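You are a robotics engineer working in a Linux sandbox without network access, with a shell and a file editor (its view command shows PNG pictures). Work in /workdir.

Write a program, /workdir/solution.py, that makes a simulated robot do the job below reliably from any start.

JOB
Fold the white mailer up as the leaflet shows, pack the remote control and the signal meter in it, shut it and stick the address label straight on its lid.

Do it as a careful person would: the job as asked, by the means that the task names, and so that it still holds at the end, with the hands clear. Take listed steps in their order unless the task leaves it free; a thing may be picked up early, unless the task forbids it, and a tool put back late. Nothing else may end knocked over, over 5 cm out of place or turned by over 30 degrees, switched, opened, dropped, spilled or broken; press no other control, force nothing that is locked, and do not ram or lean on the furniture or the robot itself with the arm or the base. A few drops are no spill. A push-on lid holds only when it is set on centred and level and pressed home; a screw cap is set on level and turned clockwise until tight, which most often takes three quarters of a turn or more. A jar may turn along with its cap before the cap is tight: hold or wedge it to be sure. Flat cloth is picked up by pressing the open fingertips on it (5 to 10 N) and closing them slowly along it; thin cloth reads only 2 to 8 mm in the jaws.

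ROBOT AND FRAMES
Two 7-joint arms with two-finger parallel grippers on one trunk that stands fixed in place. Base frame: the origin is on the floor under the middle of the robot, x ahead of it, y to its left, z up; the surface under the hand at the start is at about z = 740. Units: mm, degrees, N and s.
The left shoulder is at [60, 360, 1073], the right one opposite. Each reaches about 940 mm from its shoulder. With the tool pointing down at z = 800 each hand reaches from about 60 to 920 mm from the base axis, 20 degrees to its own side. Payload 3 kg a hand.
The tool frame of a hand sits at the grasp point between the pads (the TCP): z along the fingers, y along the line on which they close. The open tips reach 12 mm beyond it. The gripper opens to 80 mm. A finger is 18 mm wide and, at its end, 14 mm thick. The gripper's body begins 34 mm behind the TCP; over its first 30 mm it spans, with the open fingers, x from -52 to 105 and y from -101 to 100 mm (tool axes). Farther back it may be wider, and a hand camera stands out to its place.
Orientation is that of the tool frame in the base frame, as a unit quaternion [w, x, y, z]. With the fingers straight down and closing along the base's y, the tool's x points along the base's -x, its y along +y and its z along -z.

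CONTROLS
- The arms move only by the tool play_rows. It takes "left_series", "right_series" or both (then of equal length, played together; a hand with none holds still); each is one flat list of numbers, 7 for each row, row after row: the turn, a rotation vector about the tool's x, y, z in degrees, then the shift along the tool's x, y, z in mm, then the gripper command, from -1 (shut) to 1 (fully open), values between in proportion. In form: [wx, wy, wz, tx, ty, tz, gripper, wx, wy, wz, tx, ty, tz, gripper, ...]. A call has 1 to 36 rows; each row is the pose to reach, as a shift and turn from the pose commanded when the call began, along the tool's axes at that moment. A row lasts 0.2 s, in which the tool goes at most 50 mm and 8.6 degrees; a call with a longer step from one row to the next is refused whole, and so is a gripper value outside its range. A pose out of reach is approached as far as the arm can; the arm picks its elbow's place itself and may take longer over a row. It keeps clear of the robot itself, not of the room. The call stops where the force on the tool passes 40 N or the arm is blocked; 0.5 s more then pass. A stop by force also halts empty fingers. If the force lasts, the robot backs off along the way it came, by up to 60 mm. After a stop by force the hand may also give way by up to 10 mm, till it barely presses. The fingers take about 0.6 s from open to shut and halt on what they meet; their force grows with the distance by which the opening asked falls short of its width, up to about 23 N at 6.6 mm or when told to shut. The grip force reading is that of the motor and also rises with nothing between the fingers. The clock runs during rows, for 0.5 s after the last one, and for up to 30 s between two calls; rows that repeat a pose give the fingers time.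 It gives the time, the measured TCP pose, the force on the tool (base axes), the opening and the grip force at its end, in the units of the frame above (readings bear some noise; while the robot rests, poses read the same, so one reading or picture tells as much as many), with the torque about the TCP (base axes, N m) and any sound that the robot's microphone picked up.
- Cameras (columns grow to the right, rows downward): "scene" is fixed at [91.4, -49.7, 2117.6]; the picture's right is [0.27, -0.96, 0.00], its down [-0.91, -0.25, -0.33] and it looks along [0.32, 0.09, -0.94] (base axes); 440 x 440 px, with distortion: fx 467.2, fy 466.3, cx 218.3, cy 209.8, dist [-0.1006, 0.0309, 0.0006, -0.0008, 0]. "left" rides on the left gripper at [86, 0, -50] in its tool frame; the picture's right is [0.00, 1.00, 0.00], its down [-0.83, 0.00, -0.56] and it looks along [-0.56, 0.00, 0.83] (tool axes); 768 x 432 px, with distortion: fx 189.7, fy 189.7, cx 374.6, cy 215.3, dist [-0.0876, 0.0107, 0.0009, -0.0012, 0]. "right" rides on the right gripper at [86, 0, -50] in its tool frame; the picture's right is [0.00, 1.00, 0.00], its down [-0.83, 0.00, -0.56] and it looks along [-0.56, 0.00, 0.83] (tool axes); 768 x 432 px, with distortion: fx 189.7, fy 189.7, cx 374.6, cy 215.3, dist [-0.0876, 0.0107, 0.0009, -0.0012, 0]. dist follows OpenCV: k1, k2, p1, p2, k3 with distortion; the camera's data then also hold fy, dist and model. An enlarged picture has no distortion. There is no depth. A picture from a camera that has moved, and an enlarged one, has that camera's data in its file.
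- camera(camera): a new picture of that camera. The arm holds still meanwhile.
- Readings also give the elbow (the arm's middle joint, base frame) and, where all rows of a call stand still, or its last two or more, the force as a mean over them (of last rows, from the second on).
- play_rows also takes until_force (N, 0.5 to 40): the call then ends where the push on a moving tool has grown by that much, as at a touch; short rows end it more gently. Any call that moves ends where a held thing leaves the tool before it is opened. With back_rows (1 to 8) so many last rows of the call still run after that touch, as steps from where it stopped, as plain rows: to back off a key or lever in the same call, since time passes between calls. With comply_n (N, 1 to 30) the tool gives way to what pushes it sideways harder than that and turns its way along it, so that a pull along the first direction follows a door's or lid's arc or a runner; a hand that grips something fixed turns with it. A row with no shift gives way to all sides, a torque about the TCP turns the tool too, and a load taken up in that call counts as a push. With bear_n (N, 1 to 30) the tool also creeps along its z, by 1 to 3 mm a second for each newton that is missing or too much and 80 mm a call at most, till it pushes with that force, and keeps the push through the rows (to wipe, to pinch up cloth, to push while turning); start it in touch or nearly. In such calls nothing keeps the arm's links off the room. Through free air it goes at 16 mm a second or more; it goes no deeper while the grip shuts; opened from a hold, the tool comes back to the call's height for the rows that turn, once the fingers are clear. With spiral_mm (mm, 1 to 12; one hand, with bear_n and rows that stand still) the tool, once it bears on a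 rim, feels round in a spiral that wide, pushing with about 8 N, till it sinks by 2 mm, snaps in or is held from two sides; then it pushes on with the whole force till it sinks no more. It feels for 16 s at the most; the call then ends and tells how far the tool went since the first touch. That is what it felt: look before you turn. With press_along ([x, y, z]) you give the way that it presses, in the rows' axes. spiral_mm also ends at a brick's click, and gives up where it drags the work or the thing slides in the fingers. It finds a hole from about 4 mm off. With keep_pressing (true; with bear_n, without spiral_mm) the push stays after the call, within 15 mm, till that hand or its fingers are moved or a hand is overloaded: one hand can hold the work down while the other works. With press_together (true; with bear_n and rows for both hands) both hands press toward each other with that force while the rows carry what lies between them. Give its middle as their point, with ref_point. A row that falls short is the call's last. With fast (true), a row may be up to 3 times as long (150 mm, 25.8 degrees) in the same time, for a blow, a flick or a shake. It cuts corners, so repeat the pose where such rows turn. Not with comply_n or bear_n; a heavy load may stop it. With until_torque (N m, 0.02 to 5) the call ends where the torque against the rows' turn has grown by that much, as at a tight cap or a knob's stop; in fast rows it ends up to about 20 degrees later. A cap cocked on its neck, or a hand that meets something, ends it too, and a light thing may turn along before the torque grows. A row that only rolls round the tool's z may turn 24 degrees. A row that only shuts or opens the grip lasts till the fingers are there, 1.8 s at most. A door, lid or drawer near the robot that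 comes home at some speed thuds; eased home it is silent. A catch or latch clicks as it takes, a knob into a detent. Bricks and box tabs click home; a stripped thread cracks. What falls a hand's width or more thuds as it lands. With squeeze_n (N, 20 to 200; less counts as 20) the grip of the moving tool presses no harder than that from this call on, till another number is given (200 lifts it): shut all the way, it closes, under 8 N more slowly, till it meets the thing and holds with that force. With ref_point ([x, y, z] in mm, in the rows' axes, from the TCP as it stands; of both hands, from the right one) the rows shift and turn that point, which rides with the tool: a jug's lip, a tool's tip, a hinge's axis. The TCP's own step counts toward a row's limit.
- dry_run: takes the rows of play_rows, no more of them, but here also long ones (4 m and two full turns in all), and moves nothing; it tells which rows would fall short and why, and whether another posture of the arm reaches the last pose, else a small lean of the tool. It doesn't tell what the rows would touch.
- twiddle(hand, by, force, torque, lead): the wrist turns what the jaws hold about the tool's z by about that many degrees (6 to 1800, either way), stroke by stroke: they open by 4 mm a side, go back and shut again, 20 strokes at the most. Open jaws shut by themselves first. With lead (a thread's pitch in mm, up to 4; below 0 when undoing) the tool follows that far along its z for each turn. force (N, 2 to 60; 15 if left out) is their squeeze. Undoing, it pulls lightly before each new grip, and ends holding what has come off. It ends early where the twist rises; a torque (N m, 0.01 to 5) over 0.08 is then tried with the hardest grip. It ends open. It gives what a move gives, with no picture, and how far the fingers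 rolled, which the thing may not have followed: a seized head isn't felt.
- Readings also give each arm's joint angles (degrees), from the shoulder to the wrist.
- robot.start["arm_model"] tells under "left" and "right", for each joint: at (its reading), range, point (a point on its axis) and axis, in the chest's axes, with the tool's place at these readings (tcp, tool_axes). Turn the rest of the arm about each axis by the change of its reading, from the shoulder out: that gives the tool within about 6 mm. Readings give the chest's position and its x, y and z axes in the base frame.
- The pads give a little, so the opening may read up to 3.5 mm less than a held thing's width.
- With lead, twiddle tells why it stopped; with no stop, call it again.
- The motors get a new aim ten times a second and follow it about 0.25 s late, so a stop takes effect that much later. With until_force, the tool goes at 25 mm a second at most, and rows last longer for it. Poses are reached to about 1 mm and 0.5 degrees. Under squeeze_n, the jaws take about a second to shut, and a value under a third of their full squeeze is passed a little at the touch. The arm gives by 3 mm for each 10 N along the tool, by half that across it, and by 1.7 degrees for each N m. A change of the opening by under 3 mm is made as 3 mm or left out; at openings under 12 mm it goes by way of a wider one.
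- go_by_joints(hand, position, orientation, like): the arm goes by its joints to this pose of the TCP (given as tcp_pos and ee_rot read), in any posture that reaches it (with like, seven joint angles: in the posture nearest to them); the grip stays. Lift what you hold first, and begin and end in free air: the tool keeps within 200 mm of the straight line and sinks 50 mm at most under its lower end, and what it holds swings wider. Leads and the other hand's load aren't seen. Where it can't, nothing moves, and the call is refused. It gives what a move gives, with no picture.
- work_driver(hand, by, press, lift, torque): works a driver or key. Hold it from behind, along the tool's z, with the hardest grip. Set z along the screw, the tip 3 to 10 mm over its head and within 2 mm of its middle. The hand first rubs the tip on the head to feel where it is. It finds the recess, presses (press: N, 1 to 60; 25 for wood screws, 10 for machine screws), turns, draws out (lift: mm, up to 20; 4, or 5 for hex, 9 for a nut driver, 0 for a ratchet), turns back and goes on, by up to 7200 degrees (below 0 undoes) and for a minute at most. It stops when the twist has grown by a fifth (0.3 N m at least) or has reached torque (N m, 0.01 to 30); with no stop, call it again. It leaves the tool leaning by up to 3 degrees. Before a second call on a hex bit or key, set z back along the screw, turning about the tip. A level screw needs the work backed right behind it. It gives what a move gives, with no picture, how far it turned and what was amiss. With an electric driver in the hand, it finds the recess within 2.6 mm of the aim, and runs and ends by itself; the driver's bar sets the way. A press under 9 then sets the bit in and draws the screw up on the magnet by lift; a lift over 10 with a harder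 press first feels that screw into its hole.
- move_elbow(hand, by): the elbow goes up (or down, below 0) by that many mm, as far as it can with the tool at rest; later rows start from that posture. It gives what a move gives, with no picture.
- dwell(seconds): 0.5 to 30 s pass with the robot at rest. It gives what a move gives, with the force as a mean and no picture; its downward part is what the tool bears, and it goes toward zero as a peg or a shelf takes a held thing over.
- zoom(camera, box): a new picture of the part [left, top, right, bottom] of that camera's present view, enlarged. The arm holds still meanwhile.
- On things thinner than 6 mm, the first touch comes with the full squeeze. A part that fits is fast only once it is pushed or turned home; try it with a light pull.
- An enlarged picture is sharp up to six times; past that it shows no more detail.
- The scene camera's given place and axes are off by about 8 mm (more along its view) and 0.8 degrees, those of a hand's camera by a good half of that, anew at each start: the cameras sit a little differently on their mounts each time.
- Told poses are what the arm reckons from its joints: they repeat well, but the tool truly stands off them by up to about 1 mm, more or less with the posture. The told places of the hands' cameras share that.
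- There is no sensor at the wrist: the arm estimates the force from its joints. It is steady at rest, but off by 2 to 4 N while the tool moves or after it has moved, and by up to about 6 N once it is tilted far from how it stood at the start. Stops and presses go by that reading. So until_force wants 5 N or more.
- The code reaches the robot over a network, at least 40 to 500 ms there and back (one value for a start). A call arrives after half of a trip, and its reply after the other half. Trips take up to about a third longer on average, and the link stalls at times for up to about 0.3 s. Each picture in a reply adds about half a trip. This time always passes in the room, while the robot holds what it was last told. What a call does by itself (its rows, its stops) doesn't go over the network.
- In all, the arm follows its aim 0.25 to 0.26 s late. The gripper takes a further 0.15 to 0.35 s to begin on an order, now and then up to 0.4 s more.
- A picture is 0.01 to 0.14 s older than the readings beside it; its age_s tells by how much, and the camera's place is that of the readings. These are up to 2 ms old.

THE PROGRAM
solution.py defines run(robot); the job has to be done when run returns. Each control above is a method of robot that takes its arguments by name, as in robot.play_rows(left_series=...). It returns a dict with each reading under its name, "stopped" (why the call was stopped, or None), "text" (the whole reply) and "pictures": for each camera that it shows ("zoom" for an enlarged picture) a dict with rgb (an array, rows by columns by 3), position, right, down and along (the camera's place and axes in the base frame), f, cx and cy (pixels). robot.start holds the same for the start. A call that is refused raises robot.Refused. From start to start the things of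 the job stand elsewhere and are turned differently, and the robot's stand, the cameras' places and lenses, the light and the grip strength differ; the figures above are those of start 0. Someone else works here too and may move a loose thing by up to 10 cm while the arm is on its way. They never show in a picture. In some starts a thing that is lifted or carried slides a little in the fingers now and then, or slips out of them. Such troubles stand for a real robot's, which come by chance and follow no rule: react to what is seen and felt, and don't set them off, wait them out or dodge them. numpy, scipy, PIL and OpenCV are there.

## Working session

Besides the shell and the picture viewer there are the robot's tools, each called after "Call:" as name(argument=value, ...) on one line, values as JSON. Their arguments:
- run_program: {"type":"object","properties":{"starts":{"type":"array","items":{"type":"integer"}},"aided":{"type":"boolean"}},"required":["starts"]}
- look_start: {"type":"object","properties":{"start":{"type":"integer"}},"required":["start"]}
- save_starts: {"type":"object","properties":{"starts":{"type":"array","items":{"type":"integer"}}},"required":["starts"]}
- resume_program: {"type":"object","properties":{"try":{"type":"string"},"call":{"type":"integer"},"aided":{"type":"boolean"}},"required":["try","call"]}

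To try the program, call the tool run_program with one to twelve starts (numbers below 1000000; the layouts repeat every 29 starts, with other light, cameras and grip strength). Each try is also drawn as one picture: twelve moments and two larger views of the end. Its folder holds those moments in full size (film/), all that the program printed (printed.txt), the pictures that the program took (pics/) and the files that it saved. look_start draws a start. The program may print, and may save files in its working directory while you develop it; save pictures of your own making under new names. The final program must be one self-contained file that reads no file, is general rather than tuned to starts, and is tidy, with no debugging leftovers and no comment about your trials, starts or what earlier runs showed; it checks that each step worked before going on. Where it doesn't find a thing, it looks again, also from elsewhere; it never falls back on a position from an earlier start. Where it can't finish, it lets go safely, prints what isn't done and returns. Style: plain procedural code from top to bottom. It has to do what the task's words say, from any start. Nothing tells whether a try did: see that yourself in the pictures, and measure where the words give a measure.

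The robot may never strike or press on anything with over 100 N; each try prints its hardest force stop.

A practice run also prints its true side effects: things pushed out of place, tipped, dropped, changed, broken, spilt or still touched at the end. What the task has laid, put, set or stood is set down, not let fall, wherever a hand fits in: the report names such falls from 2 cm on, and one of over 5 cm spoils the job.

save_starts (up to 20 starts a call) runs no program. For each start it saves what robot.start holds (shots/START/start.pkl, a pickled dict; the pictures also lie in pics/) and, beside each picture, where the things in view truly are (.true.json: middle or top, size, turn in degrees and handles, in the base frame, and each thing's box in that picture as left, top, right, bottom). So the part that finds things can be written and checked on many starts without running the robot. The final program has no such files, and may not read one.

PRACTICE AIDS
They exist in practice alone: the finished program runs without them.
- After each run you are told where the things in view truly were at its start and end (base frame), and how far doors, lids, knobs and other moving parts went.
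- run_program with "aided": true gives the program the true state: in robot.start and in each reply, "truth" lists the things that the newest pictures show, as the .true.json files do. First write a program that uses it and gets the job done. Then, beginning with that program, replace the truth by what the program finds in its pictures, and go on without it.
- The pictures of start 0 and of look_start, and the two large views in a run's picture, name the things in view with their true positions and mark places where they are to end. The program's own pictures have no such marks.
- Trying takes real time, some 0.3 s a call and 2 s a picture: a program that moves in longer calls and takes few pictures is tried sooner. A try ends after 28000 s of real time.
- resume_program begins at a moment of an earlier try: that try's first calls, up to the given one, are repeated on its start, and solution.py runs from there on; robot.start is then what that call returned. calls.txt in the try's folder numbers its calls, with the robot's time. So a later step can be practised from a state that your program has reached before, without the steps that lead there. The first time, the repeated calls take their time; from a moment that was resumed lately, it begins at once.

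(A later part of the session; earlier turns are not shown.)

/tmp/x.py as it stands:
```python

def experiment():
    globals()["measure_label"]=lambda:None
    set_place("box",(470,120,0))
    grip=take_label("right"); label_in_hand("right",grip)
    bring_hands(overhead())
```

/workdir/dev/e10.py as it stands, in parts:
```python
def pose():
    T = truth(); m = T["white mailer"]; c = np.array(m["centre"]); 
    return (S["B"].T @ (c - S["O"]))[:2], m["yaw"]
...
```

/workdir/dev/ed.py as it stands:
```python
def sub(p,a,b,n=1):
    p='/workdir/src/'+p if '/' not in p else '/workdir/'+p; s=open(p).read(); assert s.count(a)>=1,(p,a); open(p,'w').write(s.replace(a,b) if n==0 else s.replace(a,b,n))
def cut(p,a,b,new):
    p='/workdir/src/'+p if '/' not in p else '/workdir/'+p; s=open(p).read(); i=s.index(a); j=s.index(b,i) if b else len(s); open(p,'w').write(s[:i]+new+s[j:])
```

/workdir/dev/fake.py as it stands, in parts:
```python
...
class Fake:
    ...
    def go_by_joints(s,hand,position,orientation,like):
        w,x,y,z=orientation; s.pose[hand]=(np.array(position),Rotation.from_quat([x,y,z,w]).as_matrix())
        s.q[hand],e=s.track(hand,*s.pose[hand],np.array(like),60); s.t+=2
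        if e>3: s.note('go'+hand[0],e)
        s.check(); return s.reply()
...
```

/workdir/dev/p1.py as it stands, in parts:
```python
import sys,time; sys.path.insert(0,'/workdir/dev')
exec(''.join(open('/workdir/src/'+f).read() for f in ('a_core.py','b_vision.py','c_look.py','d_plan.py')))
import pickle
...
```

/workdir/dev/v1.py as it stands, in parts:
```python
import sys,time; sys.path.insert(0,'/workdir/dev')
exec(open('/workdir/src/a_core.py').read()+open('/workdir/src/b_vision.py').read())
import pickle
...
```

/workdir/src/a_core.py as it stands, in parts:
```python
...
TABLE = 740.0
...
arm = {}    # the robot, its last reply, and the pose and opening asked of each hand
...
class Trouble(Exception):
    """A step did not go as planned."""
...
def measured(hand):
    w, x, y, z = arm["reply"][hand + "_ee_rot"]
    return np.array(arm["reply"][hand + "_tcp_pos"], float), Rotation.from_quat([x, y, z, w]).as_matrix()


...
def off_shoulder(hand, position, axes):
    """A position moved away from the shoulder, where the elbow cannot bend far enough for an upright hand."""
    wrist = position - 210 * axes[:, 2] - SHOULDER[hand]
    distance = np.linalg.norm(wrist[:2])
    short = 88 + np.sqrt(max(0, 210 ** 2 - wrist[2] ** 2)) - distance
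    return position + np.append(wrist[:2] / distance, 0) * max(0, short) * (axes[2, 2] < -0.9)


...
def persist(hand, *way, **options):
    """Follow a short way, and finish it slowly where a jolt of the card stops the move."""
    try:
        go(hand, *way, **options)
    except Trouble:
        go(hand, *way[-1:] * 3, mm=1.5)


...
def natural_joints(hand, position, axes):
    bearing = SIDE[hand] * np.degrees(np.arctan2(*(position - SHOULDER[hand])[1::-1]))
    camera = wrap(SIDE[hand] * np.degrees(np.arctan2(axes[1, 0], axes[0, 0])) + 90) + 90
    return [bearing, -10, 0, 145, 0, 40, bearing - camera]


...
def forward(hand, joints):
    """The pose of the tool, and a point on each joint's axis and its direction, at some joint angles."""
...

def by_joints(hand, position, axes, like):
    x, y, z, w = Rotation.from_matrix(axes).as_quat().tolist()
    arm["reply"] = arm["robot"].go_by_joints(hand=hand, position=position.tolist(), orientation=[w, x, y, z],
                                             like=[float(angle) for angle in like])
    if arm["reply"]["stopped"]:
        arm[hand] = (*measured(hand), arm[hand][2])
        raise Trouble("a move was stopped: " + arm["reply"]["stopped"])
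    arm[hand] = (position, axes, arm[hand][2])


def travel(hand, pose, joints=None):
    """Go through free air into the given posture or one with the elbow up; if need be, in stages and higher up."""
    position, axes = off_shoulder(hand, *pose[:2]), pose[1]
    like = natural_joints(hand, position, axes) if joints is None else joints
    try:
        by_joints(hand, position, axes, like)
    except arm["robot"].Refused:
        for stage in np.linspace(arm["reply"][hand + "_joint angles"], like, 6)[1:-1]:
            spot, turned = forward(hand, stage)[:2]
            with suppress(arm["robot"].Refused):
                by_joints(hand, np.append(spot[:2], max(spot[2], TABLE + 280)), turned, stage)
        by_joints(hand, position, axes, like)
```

Call:
resume_program(try="092_start23", call=537, aided=true)

```text
start 23: the program ran to its end; ended at 1094 s after 13 calls; force stops 0; side effects: post label is still touched; picture: runs/098_start23/film.png
truly, at the start (base frame, mm): white mailer middle [449.0, 100.0, 741.0], turned 42.0 degrees; remote control middle [455.0, 452.0, 748.0], turned 10.0 degrees; white mailer inside top [447.0, 103.0, 743.0], turned 42.0 degrees; signal meter middle [573.0, 334.0, 748.0], turned 104.0 degrees; address label middle [389.0, -262.0, 815.0], turned -61.0 degrees; leaflet middle [813.0, -13.0, 873.0], turned -94.0 degrees; white mailer right lid wing middle [421.0, 291.0, 741.0], turned to 0.0 degrees (shut 90.0, open 0.0); white mailer right back ear middle [482.0, 236.0, 741.0], turned to 0.0 degrees (shut 90.0, open 0.0); white mailer right inner wall middle [591.0, 227.0, 741.0], turned to -0.0 degrees (shut 90.0, open 0.0); white mailer right wall top middle [567.0, 206.0, 741.0], turned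 to -0.0 degrees (shut 90.0, open 0.0); white mailer right outer wall middle [543.0, 184.0, 741.0], turned to -0.0 degrees (shut 90.0, open 0.0); white mailer lid middle [342.0, 220.0, 741.0], turned to -0.0 degrees (shut 90.0, open 0.0); white mailer tuck flap middle [292.0, 276.0, 741.0], turned to -0.0 degrees (shut 90.0, open 0.0); white mailer back wall middle [395.0, 161.0, 741.0], turned to -0.0 degrees (shut 90.0, open 0.0); white mailer front wall middle [503.0, 40.0, 741.0], turned to 0.0 degrees (shut 90.0, open 0.0); label feeder middle [425.0, -242.0, 777.0], turned -61.0 degrees
truly, at the end (base frame, mm): address label middle [543.0, -335.0, 1025.0], turned -77.0 degrees; label feeder middle [425.0, -241.0, 777.0], turned -61.0 degrees; white mailer front wall middle [471.0, 270.0, 771.0], turned to 89.3 degrees (shut 90.0, open 0.0); white mailer tuck flap middle [471.0, 267.0, 770.0], turned to 88.1 degrees (shut 90.0, open 0.0); white mailer lid middle [471.0, 218.0, 798.0], turned to 91.5 degrees (shut 90.0, open 0.0); white mailer left wall top middle [564.0, 218.0, 800.0], turned to 92.1 degrees (shut 90.0, open 0.0); white mailer right wall top middle [378.0, 218.0, 801.0], turned to 88.6 degrees (shut 90.0, open 0.0); white mailer left inner wall middle [560.0, 218.0, 772.0], turned to 87.2 degrees (shut 90.0, open 0.0); white mailer left outer wall middle [567.0, 218.0, 771.0], turned to 89.5 degrees (shut 90.0, open 0.0); white mailer right lid wing middle [387.0, 216.0, 777.0], turned to 89.9 degrees (shut 90.0, open 0.0); white mailer right inner wall middle [382.0, 218.0, 772.0], turned to 90.7 degrees (shut 90.0, open 0.0); white mailer right outer wall middle [375.0, 218.0, 771.0], turned to 89.5 degrees (shut 90.0, open 0.0); white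 mailer back wall middle [471.0, 167.0, 771.0], turned to 91.2 degrees (shut 90.0, open 0.0)
truly, parts that move: white mailer right lid wing turns from 90 (shut) to 0 (open) degrees: 0 at the start, 0 to 89.9 on the way, 89.9 at the end; white mailer right back ear turns from 90 (shut) to 0 (open) degrees: 0 at the start, 0 to 89.5 on the way, 89.5 at the end; white mailer right inner wall turns from 90 (shut) to 0 (open) degrees: -0 at the start, -0 to 90.7 on the way, 90.7 at the end; white mailer right wall top turns from 90 (shut) to 0 (open) degrees: -0 at the start, -0 to 88.6 on the way, 88.6 at the end; white mailer right outer wall turns from 90 (shut) to 0 (open) degrees: -0 at the start, -0 to 89.5 on the way, 89.5 at the end; white mailer lid turns from 90 (shut) to 0 (open) degrees: -0 at the start, -0 to 91.5 on the way, 91.5 at the end; white mailer tuck flap turns from 90 (shut) to 0 (open) degrees: -0 at the start, -0 to 88.1 on the way, 88.1 at the end; white mailer back wall turns from 90 (shut) to 0 (open) degrees: -0 at the start, -0 to 91.2 on the way, 91.2 at the end
9, in by_joints
    arm["reply"] = arm["robot"].go_by_joints(hand=hand, position=position.tolist(), orientation=[w, x, y, z],
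                   ~~~~~~~~~~~~~~~~~~~~~~~~~^^^^^^^^^^^^^^^^^^^^^^^^^^^^^^^^^^^^^^^^^^^^^^^^^^^^^^^^^^^^^^^^^
                                             like=[float(angle) for angle in like])
                                             ^^^^^^^^^^^^^^^^^^^^^^^^^^^^^^^^^^^^^^
  File "solution.py", line 1878, in call
    r = f(**kw)
           ~~~~~~~~~~~~^^
Refused: it found no way there; nothing moved

step 0 calls 550 t 1093.8
```

```bash
cd /workdir; dev/L 098_start23 . END 170 | head -24; python mk.py joints=1
```

```text
[537] == choose_label_grip cpu 2.8 ('right', (41, 30, -1))
[538] go_b take_label:1672 | l [16.8 350.1 318] F[-2.1 -1.1 -0.9] w80.1 q[-21 -9 8 127 -2 76 -13] front=89 back=91 lid=92 tuck=88 lo=90 lt=92 li=87 rw=90 rbe=90 ro=90 rt=
[539] go_b take_label:1673 | r [-119.4 -402.7 177.8] F[4.2 -2.5 0.5] w80.1 q[76 -46 -110 156 -151 -23 -18] 
[540] take_label:1674 | r [-117.7 -401.2 103] F[2.7 -0.6 2.1] w56.1 q[86 -56 -129 152 -149 -16 -34] 
[541] take_label:1675 | r [-91.7 -386.9 77.3] F[2.7 -1.6 0.9] w56.1 q[92 -62 -131 148 -148 -12 -34] 
[542] persist:176 | r [-100 -391.9 84.9] F[4.4 -1 -0.6] w0.6 q[90 -60 -131 149 -149 -13 -34] label@[-77 -379 85]-60t4
[543] persist:176 | r [-107.1 -395.4 129.1] F[4.2 -1.1 -0.2] w0.6 q[86 -51 -125 154 -141 -18 -37] label@[-92 -387 110]-61t46
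[544] take_label:1678 | r [-119.6 -402.5 239] F[3.4 -0.3 -0.3] w0.6 q[64 -35 -93 158 -141 -33 -17] label@[-104 -394 220]-61t46
[545] REFUSED go_by_joints take_label:1679 it found no way there; nothing moved
[546] go_b take_label:1679 | r [50.2 -450.7 297.1] F[4.3 0.8 -1.9] w0.6 q[49 -22 -67 151 -98 -15 -59] label@[73 -455 285]-76t48
[547] REFUSED go_by_joints take_label:1679 it found no way there; nothing moved
[548] REFUSED go_by_joints take_label:1679 it found no way there; nothing moved
[549] REFUSED go_by_joints take_label:1679 it found no way there; nothing moved
[550] REFUSED go_by_joints take_label:1679 it found no way there; nothing moved
[550] Traceback (most recent call last):
 File "solution.py", line 272, in travel
 by_joints(hand, position, axes, like)
 ~~~~~~~~~^^^^^^^^^^^^^^^^^^^^^^^^^^^^
 File "solution.py", line 259, in by_joints
 arm["reply"] = arm["robot"].go_by_joints(hand=hand, position=position.tolist(), orientation=[w, x, y, z],
 ~~~~~~~~~~~~~~~~~~~~~~~~~^^^^^^^^^^^^^^^^^^^^^^^^^^^^^^^^^^^^^^^^^^^^^^^^^^^^^^^^^^^^^^^^^
 like=[float(angle) for angle in like])
 ^^^^^^^^^^^^^^^^^^^^^^^^^^^^^^^^^^^^^^
 File "solution.py", line 1878, in call
```

```bash
cd /workdir; cat > /tmp/e.py <<'EOF'
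exec(open('/workdir/dev/ed.py').read())
cut('a_core.py','def by_joints(hand',None,'''def by_joints(hand, position, axes, like=None):
    """Tells whether the robot found a way."""
    x, y, z, w = Rotation.from_matrix(axes).as_quat().tolist()
    posture = {} if like is None else {"like": [float(angle) for angle in like]}
    try:
        arm["reply"] = arm["robot"].go_by_joints(hand=hand, position=position.tolist(), orientation=[w, x, y, z], **posture)
    except arm["robot"].Refused:
        return False
    if arm["reply"]["stopped"]:
        arm[hand] = (*measured(hand), arm[hand][2])
        raise Trouble("a move was stopped: " + arm["reply"]["stopped"])
    arm[hand] = (position, axes, arm[hand][2])
    return True


def travel(hand, pose, joints=None):
    """Go through free air into the given posture or one with the elbow up: at once, in stages or by way of another."""
    position, axes = off_shoulder(hand, *pose[:2]), pose[1]
    like = natural_joints(hand, position, axes) if joints is None else joints
    for _ in range(2):
        if by_joints(hand, position, axes, like):
            return
        for stage in np.linspace(arm["reply"][hand + "_joint angles"], like, 6)[1:-1]:
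            spot, turned = forward(hand, stage)[:2]
            by_joints(hand, np.append(spot[:2], max(spot[2], TABLE + 280)), turned, stage)
        if by_joints(hand, position, axes, like):
            return
        if not by_joints(hand, position, axes):
            raise Trouble(f"the {hand} arm found no way")
''')
sub('c_look.py','''    except arm["robot"].Refused:
        travel(second''','''    except Trouble:
        travel(second''')
EOF
python /tmp/e.py; python mk.py resume=092_start23:13 call=537 exp=/tmp/x.py joints=1
```

```text
092_start23 call 537
```

Call:
resume_program(try="092_start23", call=537, aided=true)

```text
start 23: the program ran to its end; ended at 1123 s after 27 calls; force stops 0; side effects: none; picture: runs/099_start23/film.png
truly, at the start (base frame, mm): white mailer middle [449.0, 100.0, 741.0], turned 42.0 degrees; remote control middle [455.0, 452.0, 748.0], turned 10.0 degrees; white mailer inside top [447.0, 103.0, 743.0], turned 42.0 degrees; signal meter middle [573.0, 334.0, 748.0], turned 104.0 degrees; address label middle [389.0, -262.0, 815.0], turned -61.0 degrees; leaflet middle [813.0, -13.0, 873.0], turned -94.0 degrees; white mailer right lid wing middle [421.0, 291.0, 741.0], turned to 0.0 degrees (shut 90.0, open 0.0); white mailer right back ear middle [482.0, 236.0, 741.0], turned to 0.0 degrees (shut 90.0, open 0.0); white mailer right inner wall middle [591.0, 227.0, 741.0], turned to -0.0 degrees (shut 90.0, open 0.0); white mailer right wall top middle [567.0, 206.0, 741.0], turned to -0.0 degrees (shut 90.0, open 0.0); white mailer right outer wall middle [543.0, 184.0, 741.0], turned to -0.0 degrees (shut 90.0, open 0.0); white mailer lid middle [342.0, 220.0, 741.0], turned to -0.0 degrees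 (shut 90.0, open 0.0); white mailer tuck flap middle [292.0, 276.0, 741.0], turned to -0.0 degrees (shut 90.0, open 0.0); white mailer back wall middle [395.0, 161.0, 741.0], turned to -0.0 degrees (shut 90.0, open 0.0); white mailer front wall middle [503.0, 40.0, 741.0], turned to 0.0 degrees (shut 90.0, open 0.0); label feeder middle [425.0, -242.0, 777.0], turned -61.0 degrees
truly, at the end (base frame, mm): address label middle [507.0, 22.0, 962.0], turned 180.0 degrees; white mailer lid middle [471.0, 218.0, 798.0], turned to 91.5 degrees (shut 90.0, open 0.0); white mailer left wall top middle [564.0, 218.0, 800.0], turned to 92.1 degrees (shut 90.0, open 0.0); white mailer front wall middle [471.0, 270.0, 771.0], turned to 89.3 degrees (shut 90.0, open 0.0); white mailer tuck flap middle [471.0, 267.0, 770.0], turned to 88.1 degrees (shut 90.0, open 0.0); white mailer left inner wall middle [560.0, 218.0, 772.0], turned to 87.2 degrees (shut 90.0, open 0.0); white mailer right wall top middle [378.0, 218.0, 801.0], turned to 88.6 degrees (shut 90.0, open 0.0); white mailer left outer wall middle [567.0, 218.0, 771.0], turned to 89.5 degrees (shut 90.0, open 0.0); white mailer back wall middle [471.0, 167.0, 771.0], turned to 91.2 degrees (shut 90.0, open 0.0); white mailer right lid wing middle [387.0, 216.0, 777.0], turned to 89.9 degrees (shut 90.0, open 0.0); white mailer right inner wall middle [382.0, 218.0, 772.0], turned to 90.7 degrees (shut 90.0, open 0.0); white mailer right outer wall middle [375.0, 218.0, 771.0], turned to 89.5 degrees (shut 90.0, open 0.0); label feeder middle [425.0, -241.0, 777.0], turned -61.0 degrees; leaflet middle [813.0, -13.0, 873.0], turned -94.0 degrees
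truly, parts that move: white mailer right lid wing turns from 90 (shut) to 0 (open) degrees: 0 at the start, 0 to 89.9 on the way, 89.9 at the end; white mailer right back ear turns from 90 (shut) to 0 (open) degrees: 0 at the start, 0 to 89.5 on the way, 89.5 at the end; white mailer right inner wall turns from 90 (shut) to 0 (open) degrees: -0 at the start, -0 to 90.7 on the way, 90.7 at the end; white mailer right wall top turns from 90 (shut) to 0 (open) degrees: -0 at the start, -0 to 88.6 on the way, 88.6 at the end; white mailer right outer wall turns from 90 (shut) to 0 (open) degrees: -0 at the start, -0 to 89.5 on the way, 89.5 at the end; white mailer lid turns from 90 (shut) to 0 (open) degrees: -0 at the start, -0 to 91.5 on the way, 91.5 at the end; white mailer tuck flap turns from 90 (shut) to 0 (open) degrees: -0 at the start, -0 to 88.1 on the way, 88.1 at the end; white mailer back wall turns from 90 (shut) to 0 (open) degrees: -0 at the start, -0 to 91.2 on the way, 91.2 at the end
step 0 calls 564 t 1122.8
```

```bash
cd /workdir; dev/L 099_start23 544 END 140 | head -24
```

```text
[544] take_label:1685 | r [-119.1 -402.7 238.9] F[3.7 -0.1 -0.2] w0.6 q[64 -35 -94 158 -140 -33 -18] label@[-103 -394 220]-61t45
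[545] REFUSED go_by_joints take_label:1686 it found no way there; nothing moved
[546] go_b take_label:1686 | r [49.9 -453.9 295.3] F[4.1 -0.6 -0.5] w0.6 q[49 -22 -68 151 -100 -15 -57] label@[73 -458 283]-76t49
[547] REFUSED go_by_joints take_label:1686 it found no way there; nothing moved
[548] REFUSED go_by_joints take_label:1686 it found no way there; nothing moved
[549] REFUSED go_by_joints take_label:1686 it found no way there; nothing moved
[550] REFUSED go_by_joints take_label:1686 it found no way there; nothing moved
[551] go_b take_label:1686 | r [0.4 -120.3 170.3] F[2 -0.2 2] w0.6 q[-47 78 79 123 -28 52 -149] label@[1 -101 150]0t46
[552] go_b take_label:1686 | r [-0.2 -119.9 169.9] F[0.5 1.3 2.1] w0.3 q[-6 26 34 121 47 62 -200] label@[-1 -101 149]0t46
[553] go_b label_in_hand:1700 | l [-0.3 33.5 268.3] F[-0.3 0 0.7] w80.1 q[25 -12 2 140 0 52 -64] 
[554] label_in_hand:1701 | l [0 33.8 268.4] F[-0.9 -0.1 1] w80.1 q[25 -12 2 140 0 52 -64] 
[555] == label_in_hand cpu 0.1 (np.float64(29.349764859802864), np.float64(0.6890494849287734), np.float64(70.4442824264488))
[564] END cpu 3.335083138
```

```bash
cd /workdir && wc -l src/*.py && cat src/a_core.py
```

```text
  285 src/a_core.py
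  448 src/b_vision.py
  116 src/c_look.py
  214 src/d_plan.py
  301 src/e_fold.py
  194 src/f_pack.py
  191 src/g_label.py
  103 src/h_run.py
 1852 total
"""Fold the white mailer, pack the remote control and the signal meter, shut it and stick the label on.

Lengths are in mm and angles in degrees. The mailer's own frame has its origin on the table under the middle
of the floor panel: u runs to the right, v toward the lid and z up. Azimuths count from u toward v.
"""
from contextlib import suppress

import cv2
import numpy as np
from scipy.spatial.transform import Rotation

HANDS = ("left", "right")
SIDE = {"left": -1, "right": 1}
OTHER = {"left": "right", "right": "left"}
TABLE = 740.0
DOWN = np.diag([-1.0, 1.0, -1.0])
TIP = (0, 0, 12)
CAMERA = (86, 0, -50)
SHOULDER = {"left": np.array([60, 360, 1073.0]), "right": np.array([60, -360, 1073.0])}
SQUARE = (0, 0, -90)  # a frame in which u is the robot's right and v is straight ahead
ITEMS = ("remote", "meter")

arm = {}    # the robot, its last reply, and the pose and opening asked of each hand
world = {}  # what has been measured: places, hinge angles, camera mounts, colours


class Trouble(Exception):
    """A step did not go as planned."""


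# ---------------------------------------------------------------- geometry

def turn(axis, degrees):
    return cv2.Rodrigues(np.radians(degrees) * np.array(axis, float))[0]


def spin(degrees):
    return turn((0, 0, 1), degrees)


def unit(degrees):
    return np.array([np.cos(np.radians(degrees)), np.sin(np.radians(degrees))])


def wrap(degrees, period=360):
    return (degrees + period / 2) % period - period / 2


def rectangle(u0, u1, v0, v1):
    return np.array([(u0, v0), (u1, v0), (u1, v1), (u0, v1)], float)


def place(name):
    return np.array([world[name, "x"], world[name, "y"], world[name, "yaw"]])


def set_place(name, where):
    world[name, "x"], world[name, "y"], world[name, "yaw"] = map(float, where)


def laid(outline, where):
    """An outline carried from a thing's own frame to its place on the table."""
    return np.asarray(outline, float) @ spin(where[2])[:2, :2].T + where[:2]


def point(u, v, z, where=None):
    x, y, yaw = place("box") if where is None else where
    return np.array([x, y, TABLE]) + spin(yaw) @ (u, v, z)


def along_box(vector):
    return np.asarray(vector, float) @ spin(world["box", "yaw"])


def tool(camera, tilt=0, toward=0, where=None):
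    """Fingers down with the camera at an azimuth, then the tips swung by tilt toward another azimuth."""
    yaw = world["box", "yaw"] if where is None else where[2]
    return spin(yaw) @ turn((*unit(toward - 90), 0), tilt) @ spin(camera - 180) @ DOWN


def leaning(camera, lean):
    return tool(camera, lean, camera + 180)


def at(u, v, z, axes, opening=0, spot=TIP, where=None):
    """The pose that brings a spot of the tool to a point of the mailer's frame."""
    return point(u, v, z, where) - axes @ np.array(spot, float), axes, opening


def lowest_at(u, v, z, axes, opening=0, across=0):
    """The pose that brings the lowest line of the rounded fingertips to a point."""
    return at(u, v, z + 1.5, axes, opening, (7.5 * np.clip(-20 * axes[2, 0], -1, 1), across, 10.5))


def mirrored(hand, azimuth):
    return azimuth if hand == "right" else 180 - azimuth


# ---------------------------------------------------------------- motion

def measured(hand):
    w, x, y, z = arm["reply"][hand + "_ee_rot"]
    return np.array(arm["reply"][hand + "_tcp_pos"], float), Rotation.from_quat([x, y, z, w]).as_matrix()


def tip(hand):
    position, axes = measured(hand)
    return along_box(position + axes @ TIP - point(0, 0, 0))


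def force(hand):
    return along_box(arm["reply"][hand + "_wrist_force"])


def width(hand):
    return arm["reply"][hand + "_width"]


def off_shoulder(hand, position, axes):
    """A position moved away from the shoulder, where the elbow cannot bend far enough for an upright hand."""
    wrist = position - 210 * axes[:, 2] - SHOULDER[hand]
    distance = np.linalg.norm(wrist[:2])
    short = 88 + np.sqrt(max(0, 210 ** 2 - wrist[2] ** 2)) - distance
    return position + np.append(wrist[:2] / distance, 0) * max(0, short) * (axes[2, 2] < -0.9)


def rows_along(hand, way, mm, degrees):
    position, axes, _ = arm[hand]
    rows = []
    for goal, goal_axes, opening in way:
        swing = Rotation.from_matrix(axes.T @ goal_axes).as_rotvec(degrees=True)
        count = int(max(1, np.ceil(np.linalg.norm(goal - position) / mm), np.ceil(np.linalg.norm(swing) / degrees)))
        for part in np.arange(1, count + 1) / count:
            turned = axes @ turn(swing, part)
            rows.append((off_shoulder(hand, position + (goal - position) * part, turned), turned, opening))
        position, axes = goal, goal_axes
    return rows


def move(ways, mm=40, degrees=8, slack=12, **options):
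    """Play one list of poses (position, axes, opening) for each hand, at most mm and degrees a row."""
    rows = {hand: rows_along(hand, way, mm, degrees) for hand, way in ways.items()}
    count, arm["busy"] = max(map(len, rows.values())), next(iter(ways))
    for first in range(0, count, 36):
        batch = {hand: [mine[min(k, len(mine) - 1)] for k in range(first, min(first + 36, count))]
                 for hand, mine in rows.items()}
        series = {}
        for hand, mine in batch.items():
            start, start_axes, _ = arm[hand]
            series[hand + "_series"] = [float(number) for position, axes, opening in mine for number in (
                *Rotation.from_matrix(start_axes.T @ axes).as_rotvec(degrees=True),
                *((position - start) @ start_axes), np.clip(opening / 40 - 1, -1, 1))]
        reply = arm["reply"] = arm["robot"].play_rows(**series, **options)
        arm["clicks"] += "click" in str(reply.get("heard"))
        stop = reply["stopped"]
        for hand, mine in batch.items():
            astray = stop or "bear_n" in options or f"{hand} hand out of reach" in reply["text"]
            arm[hand] = (*measured(hand), mine[-1][2]) if astray else mine[-1]
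        if stop and ("left the tool" in stop or "until_force" in options):
            return False
        if stop:
            raise Trouble("a move was stopped: " + stop)
        for hand in batch:
            if np.linalg.norm(measured(hand)[0] - arm[hand][0]) > slack:
                raise Trouble(f"the {hand} hand fell short of its aim")
    return True


def go(hand, *way, **options):
    return move({hand: way}, **options)


def persist(hand, *way, **options):
    """Follow a short way, and finish it slowly where a jolt of the card stops the move."""
    try:
        go(hand, *way, **options)
    except Trouble:
        go(hand, *way[-1:] * 3, mm=1.5)


def shifted(hand, by=(0, 0, 0), opening=None):
    position, axes, asked = arm[hand]
    return position + by, axes, asked if opening is None else opening


def jaws(hand, opening, rows=4, **options):
    go(hand, *[shifted(hand, opening=opening)] * rows, **options)
    return width(hand)


def wait(seconds):
    arm["reply"] = arm["robot"].dwell(seconds=seconds)


def edge_on(ways, newtons):
    """Go slowly from pose to pose till the push on the hands has grown by some newtons. Tells at which pose."""
    free = {hand: force(hand) for hand in ways}
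    for step, poses in enumerate(zip(*ways.values())):
        move({hand: [pose] for hand, pose in zip(ways, poses)}, mm=2.5, slack=25)
        if np.mean([np.linalg.norm(force(hand) - free[hand]) for hand in ways]) > newtons:
            break
    return step


def feel_table(poses):
    """Set fingertips gently on the table, where their poses would just touch it. Tells how high each one met it."""
    def raised(heights):
        return {hand: [(position + (0, 0, heights[hand]), *rest)] for hand, (position, *rest) in poses.items()}

    for z, mm in ((40, 30), (6, 11)):
        move(raised(dict.fromkeys(poses, z)), mm=mm)
    move(raised(dict.fromkeys(poses, -1)), mm=1.2, until_force=30)
    met = {hand: measured(hand)[0][2] - pose[0][2] for hand, pose in poses.items()}
    if max(met.values()) > 2.1:
        raise Trouble("a finger came down on something")
    move(raised({hand: z + 3 for hand, z in met.items()}))
    return met


def bear(hand, newtons, by=(0, 0, 0), rows=6):
    """Press straight down and keep the push while the other hand works."""
    down = [float(number) for number in -arm[hand][1][2]]
    go(hand, *[shifted(hand, by)] * rows, bear_n=newtons, keep_pressing=True, press_along=down)


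def lift_off(hand, by=20):
    pose = shifted(hand, (0, 0, by))
    go(hand, pose, pose, mm=15, slack=99)
    arm[hand] = (*measured(hand), pose[2])


def natural_joints(hand, position, axes):
    bearing = SIDE[hand] * np.degrees(np.arctan2(*(position - SHOULDER[hand])[1::-1]))
    camera = wrap(SIDE[hand] * np.degrees(np.arctan2(axes[1, 0], axes[0, 0])) + 90) + 90
    return [bearing, -10, 0, 145, 0, 40, bearing - camera]


def elbow_out(hand, pose):
    """A posture that keeps the wrist of a leaning hand on its own side, away from the other arm."""
    return np.add(natural_joints(hand, *pose[:2]), (-105, 28, 100, 15, 0, -30, 0))


def forward(hand, joints):
    """The pose of the tool, and a point on each joint's axis and its direction, at some joint angles."""
    start = arm["robot"].start
    model = start["arm_model"][hand]
    axes, origin = np.array(start["chest axes"]).T, np.array(start["chest position"], float)
    pivots, directions = [], []
    for pivot, direction, angle in zip(model["point"], model["axis"], joints - np.array(model["at"])):
        pivots.append(origin + axes @ pivot)
        directions.append(axes @ direction)
        axes = axes @ turn(direction, angle)
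        origin = pivots[-1] - axes @ pivot
    return origin + axes @ model["tcp"], axes @ np.array(model["tool_axes"]).T, np.array(pivots), np.array(directions)


def by_joints(hand, position, axes, like=None):
    """Tells whether the robot found a way."""
    x, y, z, w = Rotation.from_matrix(axes).as_quat().tolist()
    posture = {} if like is None else {"like": [float(angle) for angle in like]}
    try:
        arm["reply"] = arm["robot"].go_by_joints(hand=hand, position=position.tolist(), orientation=[w, x, y, z], **posture)
    except arm["robot"].Refused:
        return False
    if arm["reply"]["stopped"]:
        arm[hand] = (*measured(hand), arm[hand][2])
        raise Trouble("a move was stopped: " + arm["reply"]["stopped"])
    arm[hand] = (position, axes, arm[hand][2])
    return True


def travel(hand, pose, joints=None):
    """Go through free air into the given posture or one with the elbow up: at once, in stages or by way of another."""
    position, axes = off_shoulder(hand, *pose[:2]), pose[1]
    like = natural_joints(hand, position, axes) if joints is None else joints
    for _ in range(2):
        if by_joints(hand, position, axes, like):
            return
        for stage in np.linspace(arm["reply"][hand + "_joint angles"], like, 6)[1:-1]:
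            spot, turned = forward(hand, stage)[:2]
            by_joints(hand, np.append(spot[:2], max(spot[2], TABLE + 280)), turned, stage)
        if by_joints(hand, position, axes, like):
            return
        if not by_joints(hand, position, axes):
            raise Trouble(f"the {hand} arm found no way")
```

```bash
cd /workdir && cat src/g_label.py src/h_run.py && cat mk.py
```

```text
# ---------------------------------------------------------------- the label

LABEL_U = 22  # the leaflet shows the label this far to the right of the lid's middle
LABEL_GRIPS = ((36, 0), (38, -15), (38, 15), (41, -30), (41, 30), (45, 0), (45, -45), (45, 45),
               (54, 0), (54, -25), (54, 25), (54, -45), (54, 45))


def solve_joints(hand, pose, joints):
    """Joint angles near the given ones that reach a pose well inside their ranges, or None."""
    low, high = np.array(arm["robot"].start["arm_model"][hand]["range"]).T + [[9], [-9]]
    for _ in range(40):
        position, axes, pivots, directions = forward(hand, joints)
        error = np.append((pose[0] - position) / 300, cv2.Rodrigues(pose[1] @ axes.T)[0])
        if abs(error).max() < 0.004:
            return joints
        slopes = np.hstack([np.cross(directions, position - pivots) / 300, directions]).T
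        for _ in range(2):
            step = np.degrees(slopes.T @ np.linalg.solve(slopes @ slopes.T + 0.003 * np.eye(6), error))
            slopes[:, ((joints <= low) & (step < 0)) | ((joints >= high) & (step > 0))] = 0
        joints = np.clip(joints + step * min(1, 25 / (abs(step).max() + 1e-9)), low, high)
    return None


def posture_for(hand, poses):
    """The posture at the first of some poses from which the arm passes them all most easily, and that ease."""
    low, high = np.array(arm["robot"].start["arm_model"][hand]["range"]).T
    best = (-np.inf, None)
    for wrist in (-110, -50, 50, 110):
        for roll in (-135, 45):
            path = [np.array([natural_joints(hand, *poses[0][:2])[0], 20, 0, 135, wrist, 50, roll], float)]
            for pose in poses:
                path.append(None if path[-1] is None else solve_joints(hand, pose, path[-1]))
            if path[-1] is None:
                continue
            path = np.array(path[1:])
            pivots = np.array([forward(hand, joints)[2] for joints in path])
            ease = min(30, (path - low).min() * 1.5, (high - path).min() * 1.5, abs(path[:, 5]).min(),
                       45 - abs(np.diff(path, axis=0)).max(), (pivots[:, 3, 2].min() - 1080) / 4,
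                       (pivots[:, 4:, 0].min() - 170) / 2, (pivots[:, 4:, 2].min() - TABLE - 120) / 2,
                       (np.linalg.norm(pivots - SHOULDER[OTHER[hand]], axis=-1).min() - 250) / 2)
            if ease > best[0]:
                best = (ease, path[0])
    return best


def label_grip(where, grip, u, v, z, opening=0):
    """Jaws above and below the end of a label, which slopes down from them along v; the hand is skewed in its plane."""
    slope, skew, flip = grip
    axes = spin(where[2]) @ turn((1, 0, 0), -slope) @ spin(skew) @ np.array([(-flip, 0, 0), (0, 0, 1), (0, flip, 0)])
    return at(u, v, z, axes, opening, where=where)


def peel_poses(grip):
    """Coming round the label's free end; shutting while the lower finger lifts that end in its arc; peeling it off."""
    slope = grip[0]

    def off(spot, back, up, opening=0):
        v, z = spot + back * unit(180 - slope) + (up + opening / 2) * unit(90 - slope)
        return label_grip(place("label"), grip, 0, v, z, opening)

    lifts = np.linspace(-7 / unit(slope)[0], 28 * unit(slope + 4)[1], 15)
    ends = [(-14 - np.sqrt(28 ** 2 - max(lift, 0) ** 2), 75 + lift) for lift in lifts]
    return ([off(ends[0], back, up, 56) for back, up in ((75, 55), (25, 0), (-15, 0))],
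            [off(end, -15, 0, opening) for end, opening in zip(ends, np.linspace(56, 0, 15))],
            [off((-22, 77), back, up) for back, up in ((14, 4), (25, 12), (40, 34), (90, 70))])


def laying_poses(grip, u=LABEL_U, length=65):
    """Far edge on the lid, then down in an arc round that edge."""
    arc = [(44, 61) + (length - 0.5) * unit(180 - angle) for angle in range(grip[0] + 8, 19, -3)]
    return [label_grip(place("box"), grip, u, v, z) for v, z in [arc[0] + (0, 70), *arc, (45.5 - length, 73.5)]]


def showing_pose(grip):
    return label_grip(place("box"), grip, 0, -120, 170)


def choose_label_grip(hands, laying):
    """The hand, the grip and the postures that suit the feeder best and, if laying, the lid as well."""
    top = heights(("box", "leaflet") if laying else ("leaflet",))
    best = (-np.inf, None)
    for hand in hands:
        for slope, skew in LABEL_GRIPS:
            penalty = abs(skew) / 8 + (slope - 36) / 2 + 6 * (SIDE[hand] * world["label", "y"] > 0)
            for flip in (1, -1):
                grip = (slope, skew, flip)
                near, _, away = peel_poses(grip)
                ways = [near + away[2:]]
                if laying:
                    lay = laying_poses(grip)
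                    ways.append([showing_pose(grip), lay[1], lay[-1], label_grip(place("box"), grip, LABEL_U, -75, 78)])
                if 30 - penalty > best[0] and not any(collides(top, pose) for pose in near):
                    eases, postures = zip(*(posture_for(hand, way) for way in ways))
                    if min(eases) - penalty > best[0]:
                        best = (min(eases) - penalty, (hand, grip, postures))
    if best[1] is None:
        raise Trouble("the label is out of reach")
    return best[1]


def measure_label():
    for _ in range(3):
        x, y, _ = place("label")
        bring_hands({"left": aside("left"), "right": watching("right", np.clip(x - 50, 370, 640), y, 270)})
        moved = relocate("right", "label")
        if moved < 20:
            return
        if moved == np.inf:
            search_for("label")
    raise Trouble("the label was not found")


def take_label(hand):
    """Peel the label off the feeder and hold it up in front of the box. Gives the grip."""
    measure_label()
    _, grip, (taking, showing) = choose_label_grip([hand], True)
    near, shut, away = peel_poses(grip)
    other = OTHER[hand]
    travel(other, watching(other, 420, SIDE[hand] * 470, 400))
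    travel(hand, near[0], taking)
    go(hand, *near[:2], mm=20)
    go(hand, near[2], mm=6)
    persist(hand, *shut, *shut[-1:] * 4)
    persist(hand, *away[:3], mm=4)
    go(hand, away[3], shifted(hand, away[3][0] - away[2][0] + (0, 0, 50)), mm=15)
    travel(hand, showing_pose(grip), showing)
    return grip


def label_in_hand(hand, grip):
    """See from the other hand how the label lies in the jaws: its skew, its offset sideways and its free length."""
    other, yaw = OTHER[hand], world["box", "yaw"]
    axes = spin(yaw) @ turn((1, 0, 0), -grip[0] - 4)
    jaws_at = point(0, -120, 170)
    middle = jaws_at + 23 * axes[:, 1]
    feeder = place("label")
    set_place("label", (*middle[:2], yaw))
    world["label", "rise"], world["label", "roll"] = middle[2] - TABLE - 75, -grip[0] - 4.0
    pose = at(0, 120, 330, tool(90), 80, CAMERA)
    travel(other, pose)
    go(other, pose, pose)
    tally = fit_edges([close_view(other, "label")], "label", {**loose("label", 6, 4), ("label", "roll"): 2})
    offset = (point(0, 0, 75 + world["label", "rise"], place("label")) - jaws_at) @ axes
    skew = grip[1] + wrap(yaw - world["label", "yaw"]) * unit(grip[0])[0]
    set_place("label", feeder)
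    world["label", "rise"] = world["label", "roll"] = 0.0
    if share(tally) < 0.4:
        raise Trouble("the label is not in the fingers")
    return skew, offset[0], 42 + offset[1]


def lay_label(hand):
    """Lay the far end on the lid, pin it with the other hand, and draw the finger out from under the near end."""
    other, grip = OTHER[hand], take_label(hand)
    skew, sideways, length = label_in_hand(hand, grip)
    grip, u, box = (grip[0], skew, grip[2]), LABEL_U - sideways, place("box")
    presser = leaning(90, 45)
    go(other, lowest_at(LABEL_U, 90, 120, presser, 20))
    poses = laying_poses(grip, u, length)
    go(hand, poses[0])
    go(hand, poses[1], mm=12)
    go(hand, *poses[2:], mm=4)
    go(other, lowest_at(LABEL_U, 31, 75, presser, 20), mm=12)
    go(other, lowest_at(LABEL_U, 31, 57, presser, 20), mm=3)
    go(hand, *[label_grip(box, grip, u, 45.5 - length + part / 4, 73.5 + part / 3, part) for part in (4, 8, 12, 12)])
    go(hand, label_grip(box, grip, u, -72, 77.5, 12), mm=2)
    go(hand, label_grip(box, grip, u, -120, 170, 12), mm=20)
    go(other, lowest_at(LABEL_U, 31, 75, presser, 20), mm=6)


def press_label(hand):
    """Dab the label down from its far end to its near end."""
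    axes = tool(270)
    bring_hands({OTHER[hand]: aside(OTHER[hand]), hand: at(LABEL_U, 30, 170, axes, 30)})
    go(hand, at(LABEL_U, 30, 75, axes, 30), mm=25)
    for v in (32, 16, 0, -16, -32):
        for opening in (0, 30):
            go(hand, shifted(hand, (0, 0, 5)), *[at(LABEL_U, v, 66, axes, opening)] * 2, mm=18)
            go(hand, at(LABEL_U, v, 54, axes, opening), mm=2, until_force=8)
    go(hand, at(LABEL_U, -32, 150, axes, 0), mm=20)


def label_is_on():
    """Whether the label's print shows where it belongs on the lid."""
    spots = point(0, 0, 0) + filled([(rectangle(LABEL_U - 24, LABEL_U + 24, -36, 36), 61)]) @ spin(world["box", "yaw"]).T
    view = close_view("right", "box")
    low, high = np.int32(project(view, spots).min(axis=0)), np.int32(project(view, spots).max(axis=0))
    patch = view["tones"][low[1]:high[1], low[0]:high[0], 1]
    return np.mean(patch < 0.7 * np.percentile(patch, 80)) > 0.04


# ---------------------------------------------------------------- the job

def recover(trouble):
    """Let go of whatever is held without dropping it, and take both hands up."""
    print("Trouble:", trouble)
    try:
        if arm["holding"]:
            hand, where, camera = arm["holding"]
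            go(hand, shifted(hand, (0, 0, TABLE + 150 - arm[hand][0][2])), item_grip(where, camera, 135), mm=20)
            set_down(hand, where, camera)
        for hand in (arm["busy"], OTHER[arm["busy"]]):
            if arm[hand][0][2] < TABLE + 195:
                if width(hand) > arm[hand][2] + 2:
                    jaws(hand, width(hand) + (24 if width(hand) < 30 else 6), slack=99)
                lift_off(hand, TABLE + 200 - arm[hand][0][2])
    except (Trouble, arm["robot"].Refused) as more:
        print("Trouble:", more)
    arm["holding"] = None
    for hand in HANDS:
        arm[hand] = (*measured(hand), arm[hand][2])


def achieve(what, step, done, stage=None, **hinges):
    """Do a step and look at the result, up to four times."""
    for _ in range(4):
        if stage:
            make_ready(stage)
        try:
            step()
        except (Trouble, arm["robot"].Refused) as trouble:
            recover(trouble)
        look(**hinges)
        if done():
            return
    raise Trouble(what + " failed")


def fasten(*hinges):
    """Note hinges that are now held square."""
    world["fast"] = world["fast"] + hinges
    world.update(dict.fromkeys(hinges, 90.0))


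def fold_box():
    swings = np.arange(0, 130, 6)
    achieve("raising the front wall", raise_front_wall, lambda: world["front"] > 72, "front", front=swings)
    achieve("creasing the tuck flap", crease_tuck, lambda: world["tuck"] > 45, "flaps", tuck=swings)
    achieve("creasing the wings", crease_wings, lambda: min(world["left wing"], world["right wing"]) > 70, "flaps",
            left_wing=swings, right_wing=swings)
    achieve("raising the back wall", raise_back_wall, lambda: world["back"] > 77, "ears", back=swings, lid=swings - 114)
    for hand in ("right", "left"):
        ears = [hand + " back ear", hand + " front ear"]
        achieve("folding the ears in", lambda: fold_ears(hand), lambda: min(world[ear] for ear in ears) > 65, "ears",
                **dict.fromkeys(ears, swings[:16]))
    for hand in ("right", "left"):
        parts = [f"{hand} {part}" for part in ("outer", "top", "inner")]
        achieve("rolling a side wall", lambda: roll_side(hand), lambda: world[parts[0]] > 82, hand,
                **dict.fromkeys(parts, swings[:16]))
        fasten("back", hand + " front ear", hand + " back ear", *parts)


def fill_box():
    for name in ITEMS:
        achieve("packing the " + name, lambda: pack(name), lambda: lies_inside(name))
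        world["packed"].append(name)


def shut_box():
    """The box is first turned with its front to the hand that is to bring the label."""
    front = world["front hand"] = choose_label_grip(HANDS, False)[0]
    swings = np.arange(-90, 97, 6)
    make_ready("lid")
    achieve("swinging the lid up", lambda: swing_lid(front, OTHER[front]), lambda: world["back"] + world["lid"] > 80,
            lid=swings)
    achieve("shutting the lid", lambda: tuck_in(front, OTHER[front]), lambda: world["back"] + world["lid"] > 174,
            lid=swings, tuck=np.arange(30, 120, 6))
    fasten("lid", "tuck", "left wing", "right wing")


def label_box():
    achieve("laying the label on the lid", lambda: lay_label(world["front hand"]), label_is_on)
    achieve("sticking the label on", lambda: press_label(world["front hand"]), label_is_on)


def run(robot):
    arm.update(robot=robot, reply=robot.start, clicks=0, holding=None, busy="right")
    arm.update({hand: (*measured(hand), 80) for hand in HANDS})
    world.update({(hand, k): 0.0 for hand in HANDS for k in range(6)}, **dict.fromkeys(PANELS, 0.0))
    world.update(packed=[], fast=("floor",))
    set_place("box", (0, 0, 0))
    parts = [("finding the things", survey), ("folding the mailer", fold_box), ("packing it", fill_box),
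             ("shutting it", shut_box), ("labelling it", label_box)]
    while parts:
        try:
            parts[0][1]()
        except (Trouble, robot.Refused) as trouble:
            recover(trouble)
            print("Not done:", ", ".join(name for name, _ in parts))
            return
        parts.pop(0)
    print("The mailer is folded, packed, shut and labelled.")
"""mk.py [final] [stop=K] [resume=RUN:K] [call=N exp=FILE] [keep=0] [joints=1]"""
import sys,glob,base64,zlib,pickle,os
o=dict(a.split('=') if '=' in a else (a,1) for a in sys.argv[1:])
s=''.join(open(f).read() for f in sorted(glob.glob('/workdir/src/[a-h]_*.py')))
if 'final' not in o:
    s+=open('/workdir/dev/debug.py').read()
    s+=f"\nSTOP={o.get('stop',99)}\nKEEP={o.get('keep',1)}\nJOINTS={o.get('joints',0)}\nRESUME=None\n"
    if 'resume' in o:
        r,k=o['resume'].split(':'); d=(glob.glob(f'/workdir/runs/{r}') or glob.glob(f'/workdir/runs/{r}*'))[0]
        st=pickle.load(open(f'{d}/state{int(k):02d}.pkl','rb'))
        if 'call' in o:
            st['n']=int(o['call'])
            if os.path.exists(d+'/snap.pkl'):
                sn=pickle.loads(pickle.load(open(d+'/snap.pkl','rb'))[st['n']]); st['world'].update(sn['world']); st['arm'].update(sn['arm']); st['exact']=True
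        s+=f"RESUME=pickle.loads(zlib.decompress(base64.b64decode({base64.b64encode(zlib.compress(pickle.dumps(st)))!r})))\n"
        print(d.split('/')[-1],'call',st['n'])
    for k in ('extra','exp'):
        if k in o: s+=open(o[k]).read()
open('/workdir/solution.py','w').write(s)
compile(s,'solution.py','exec')
```

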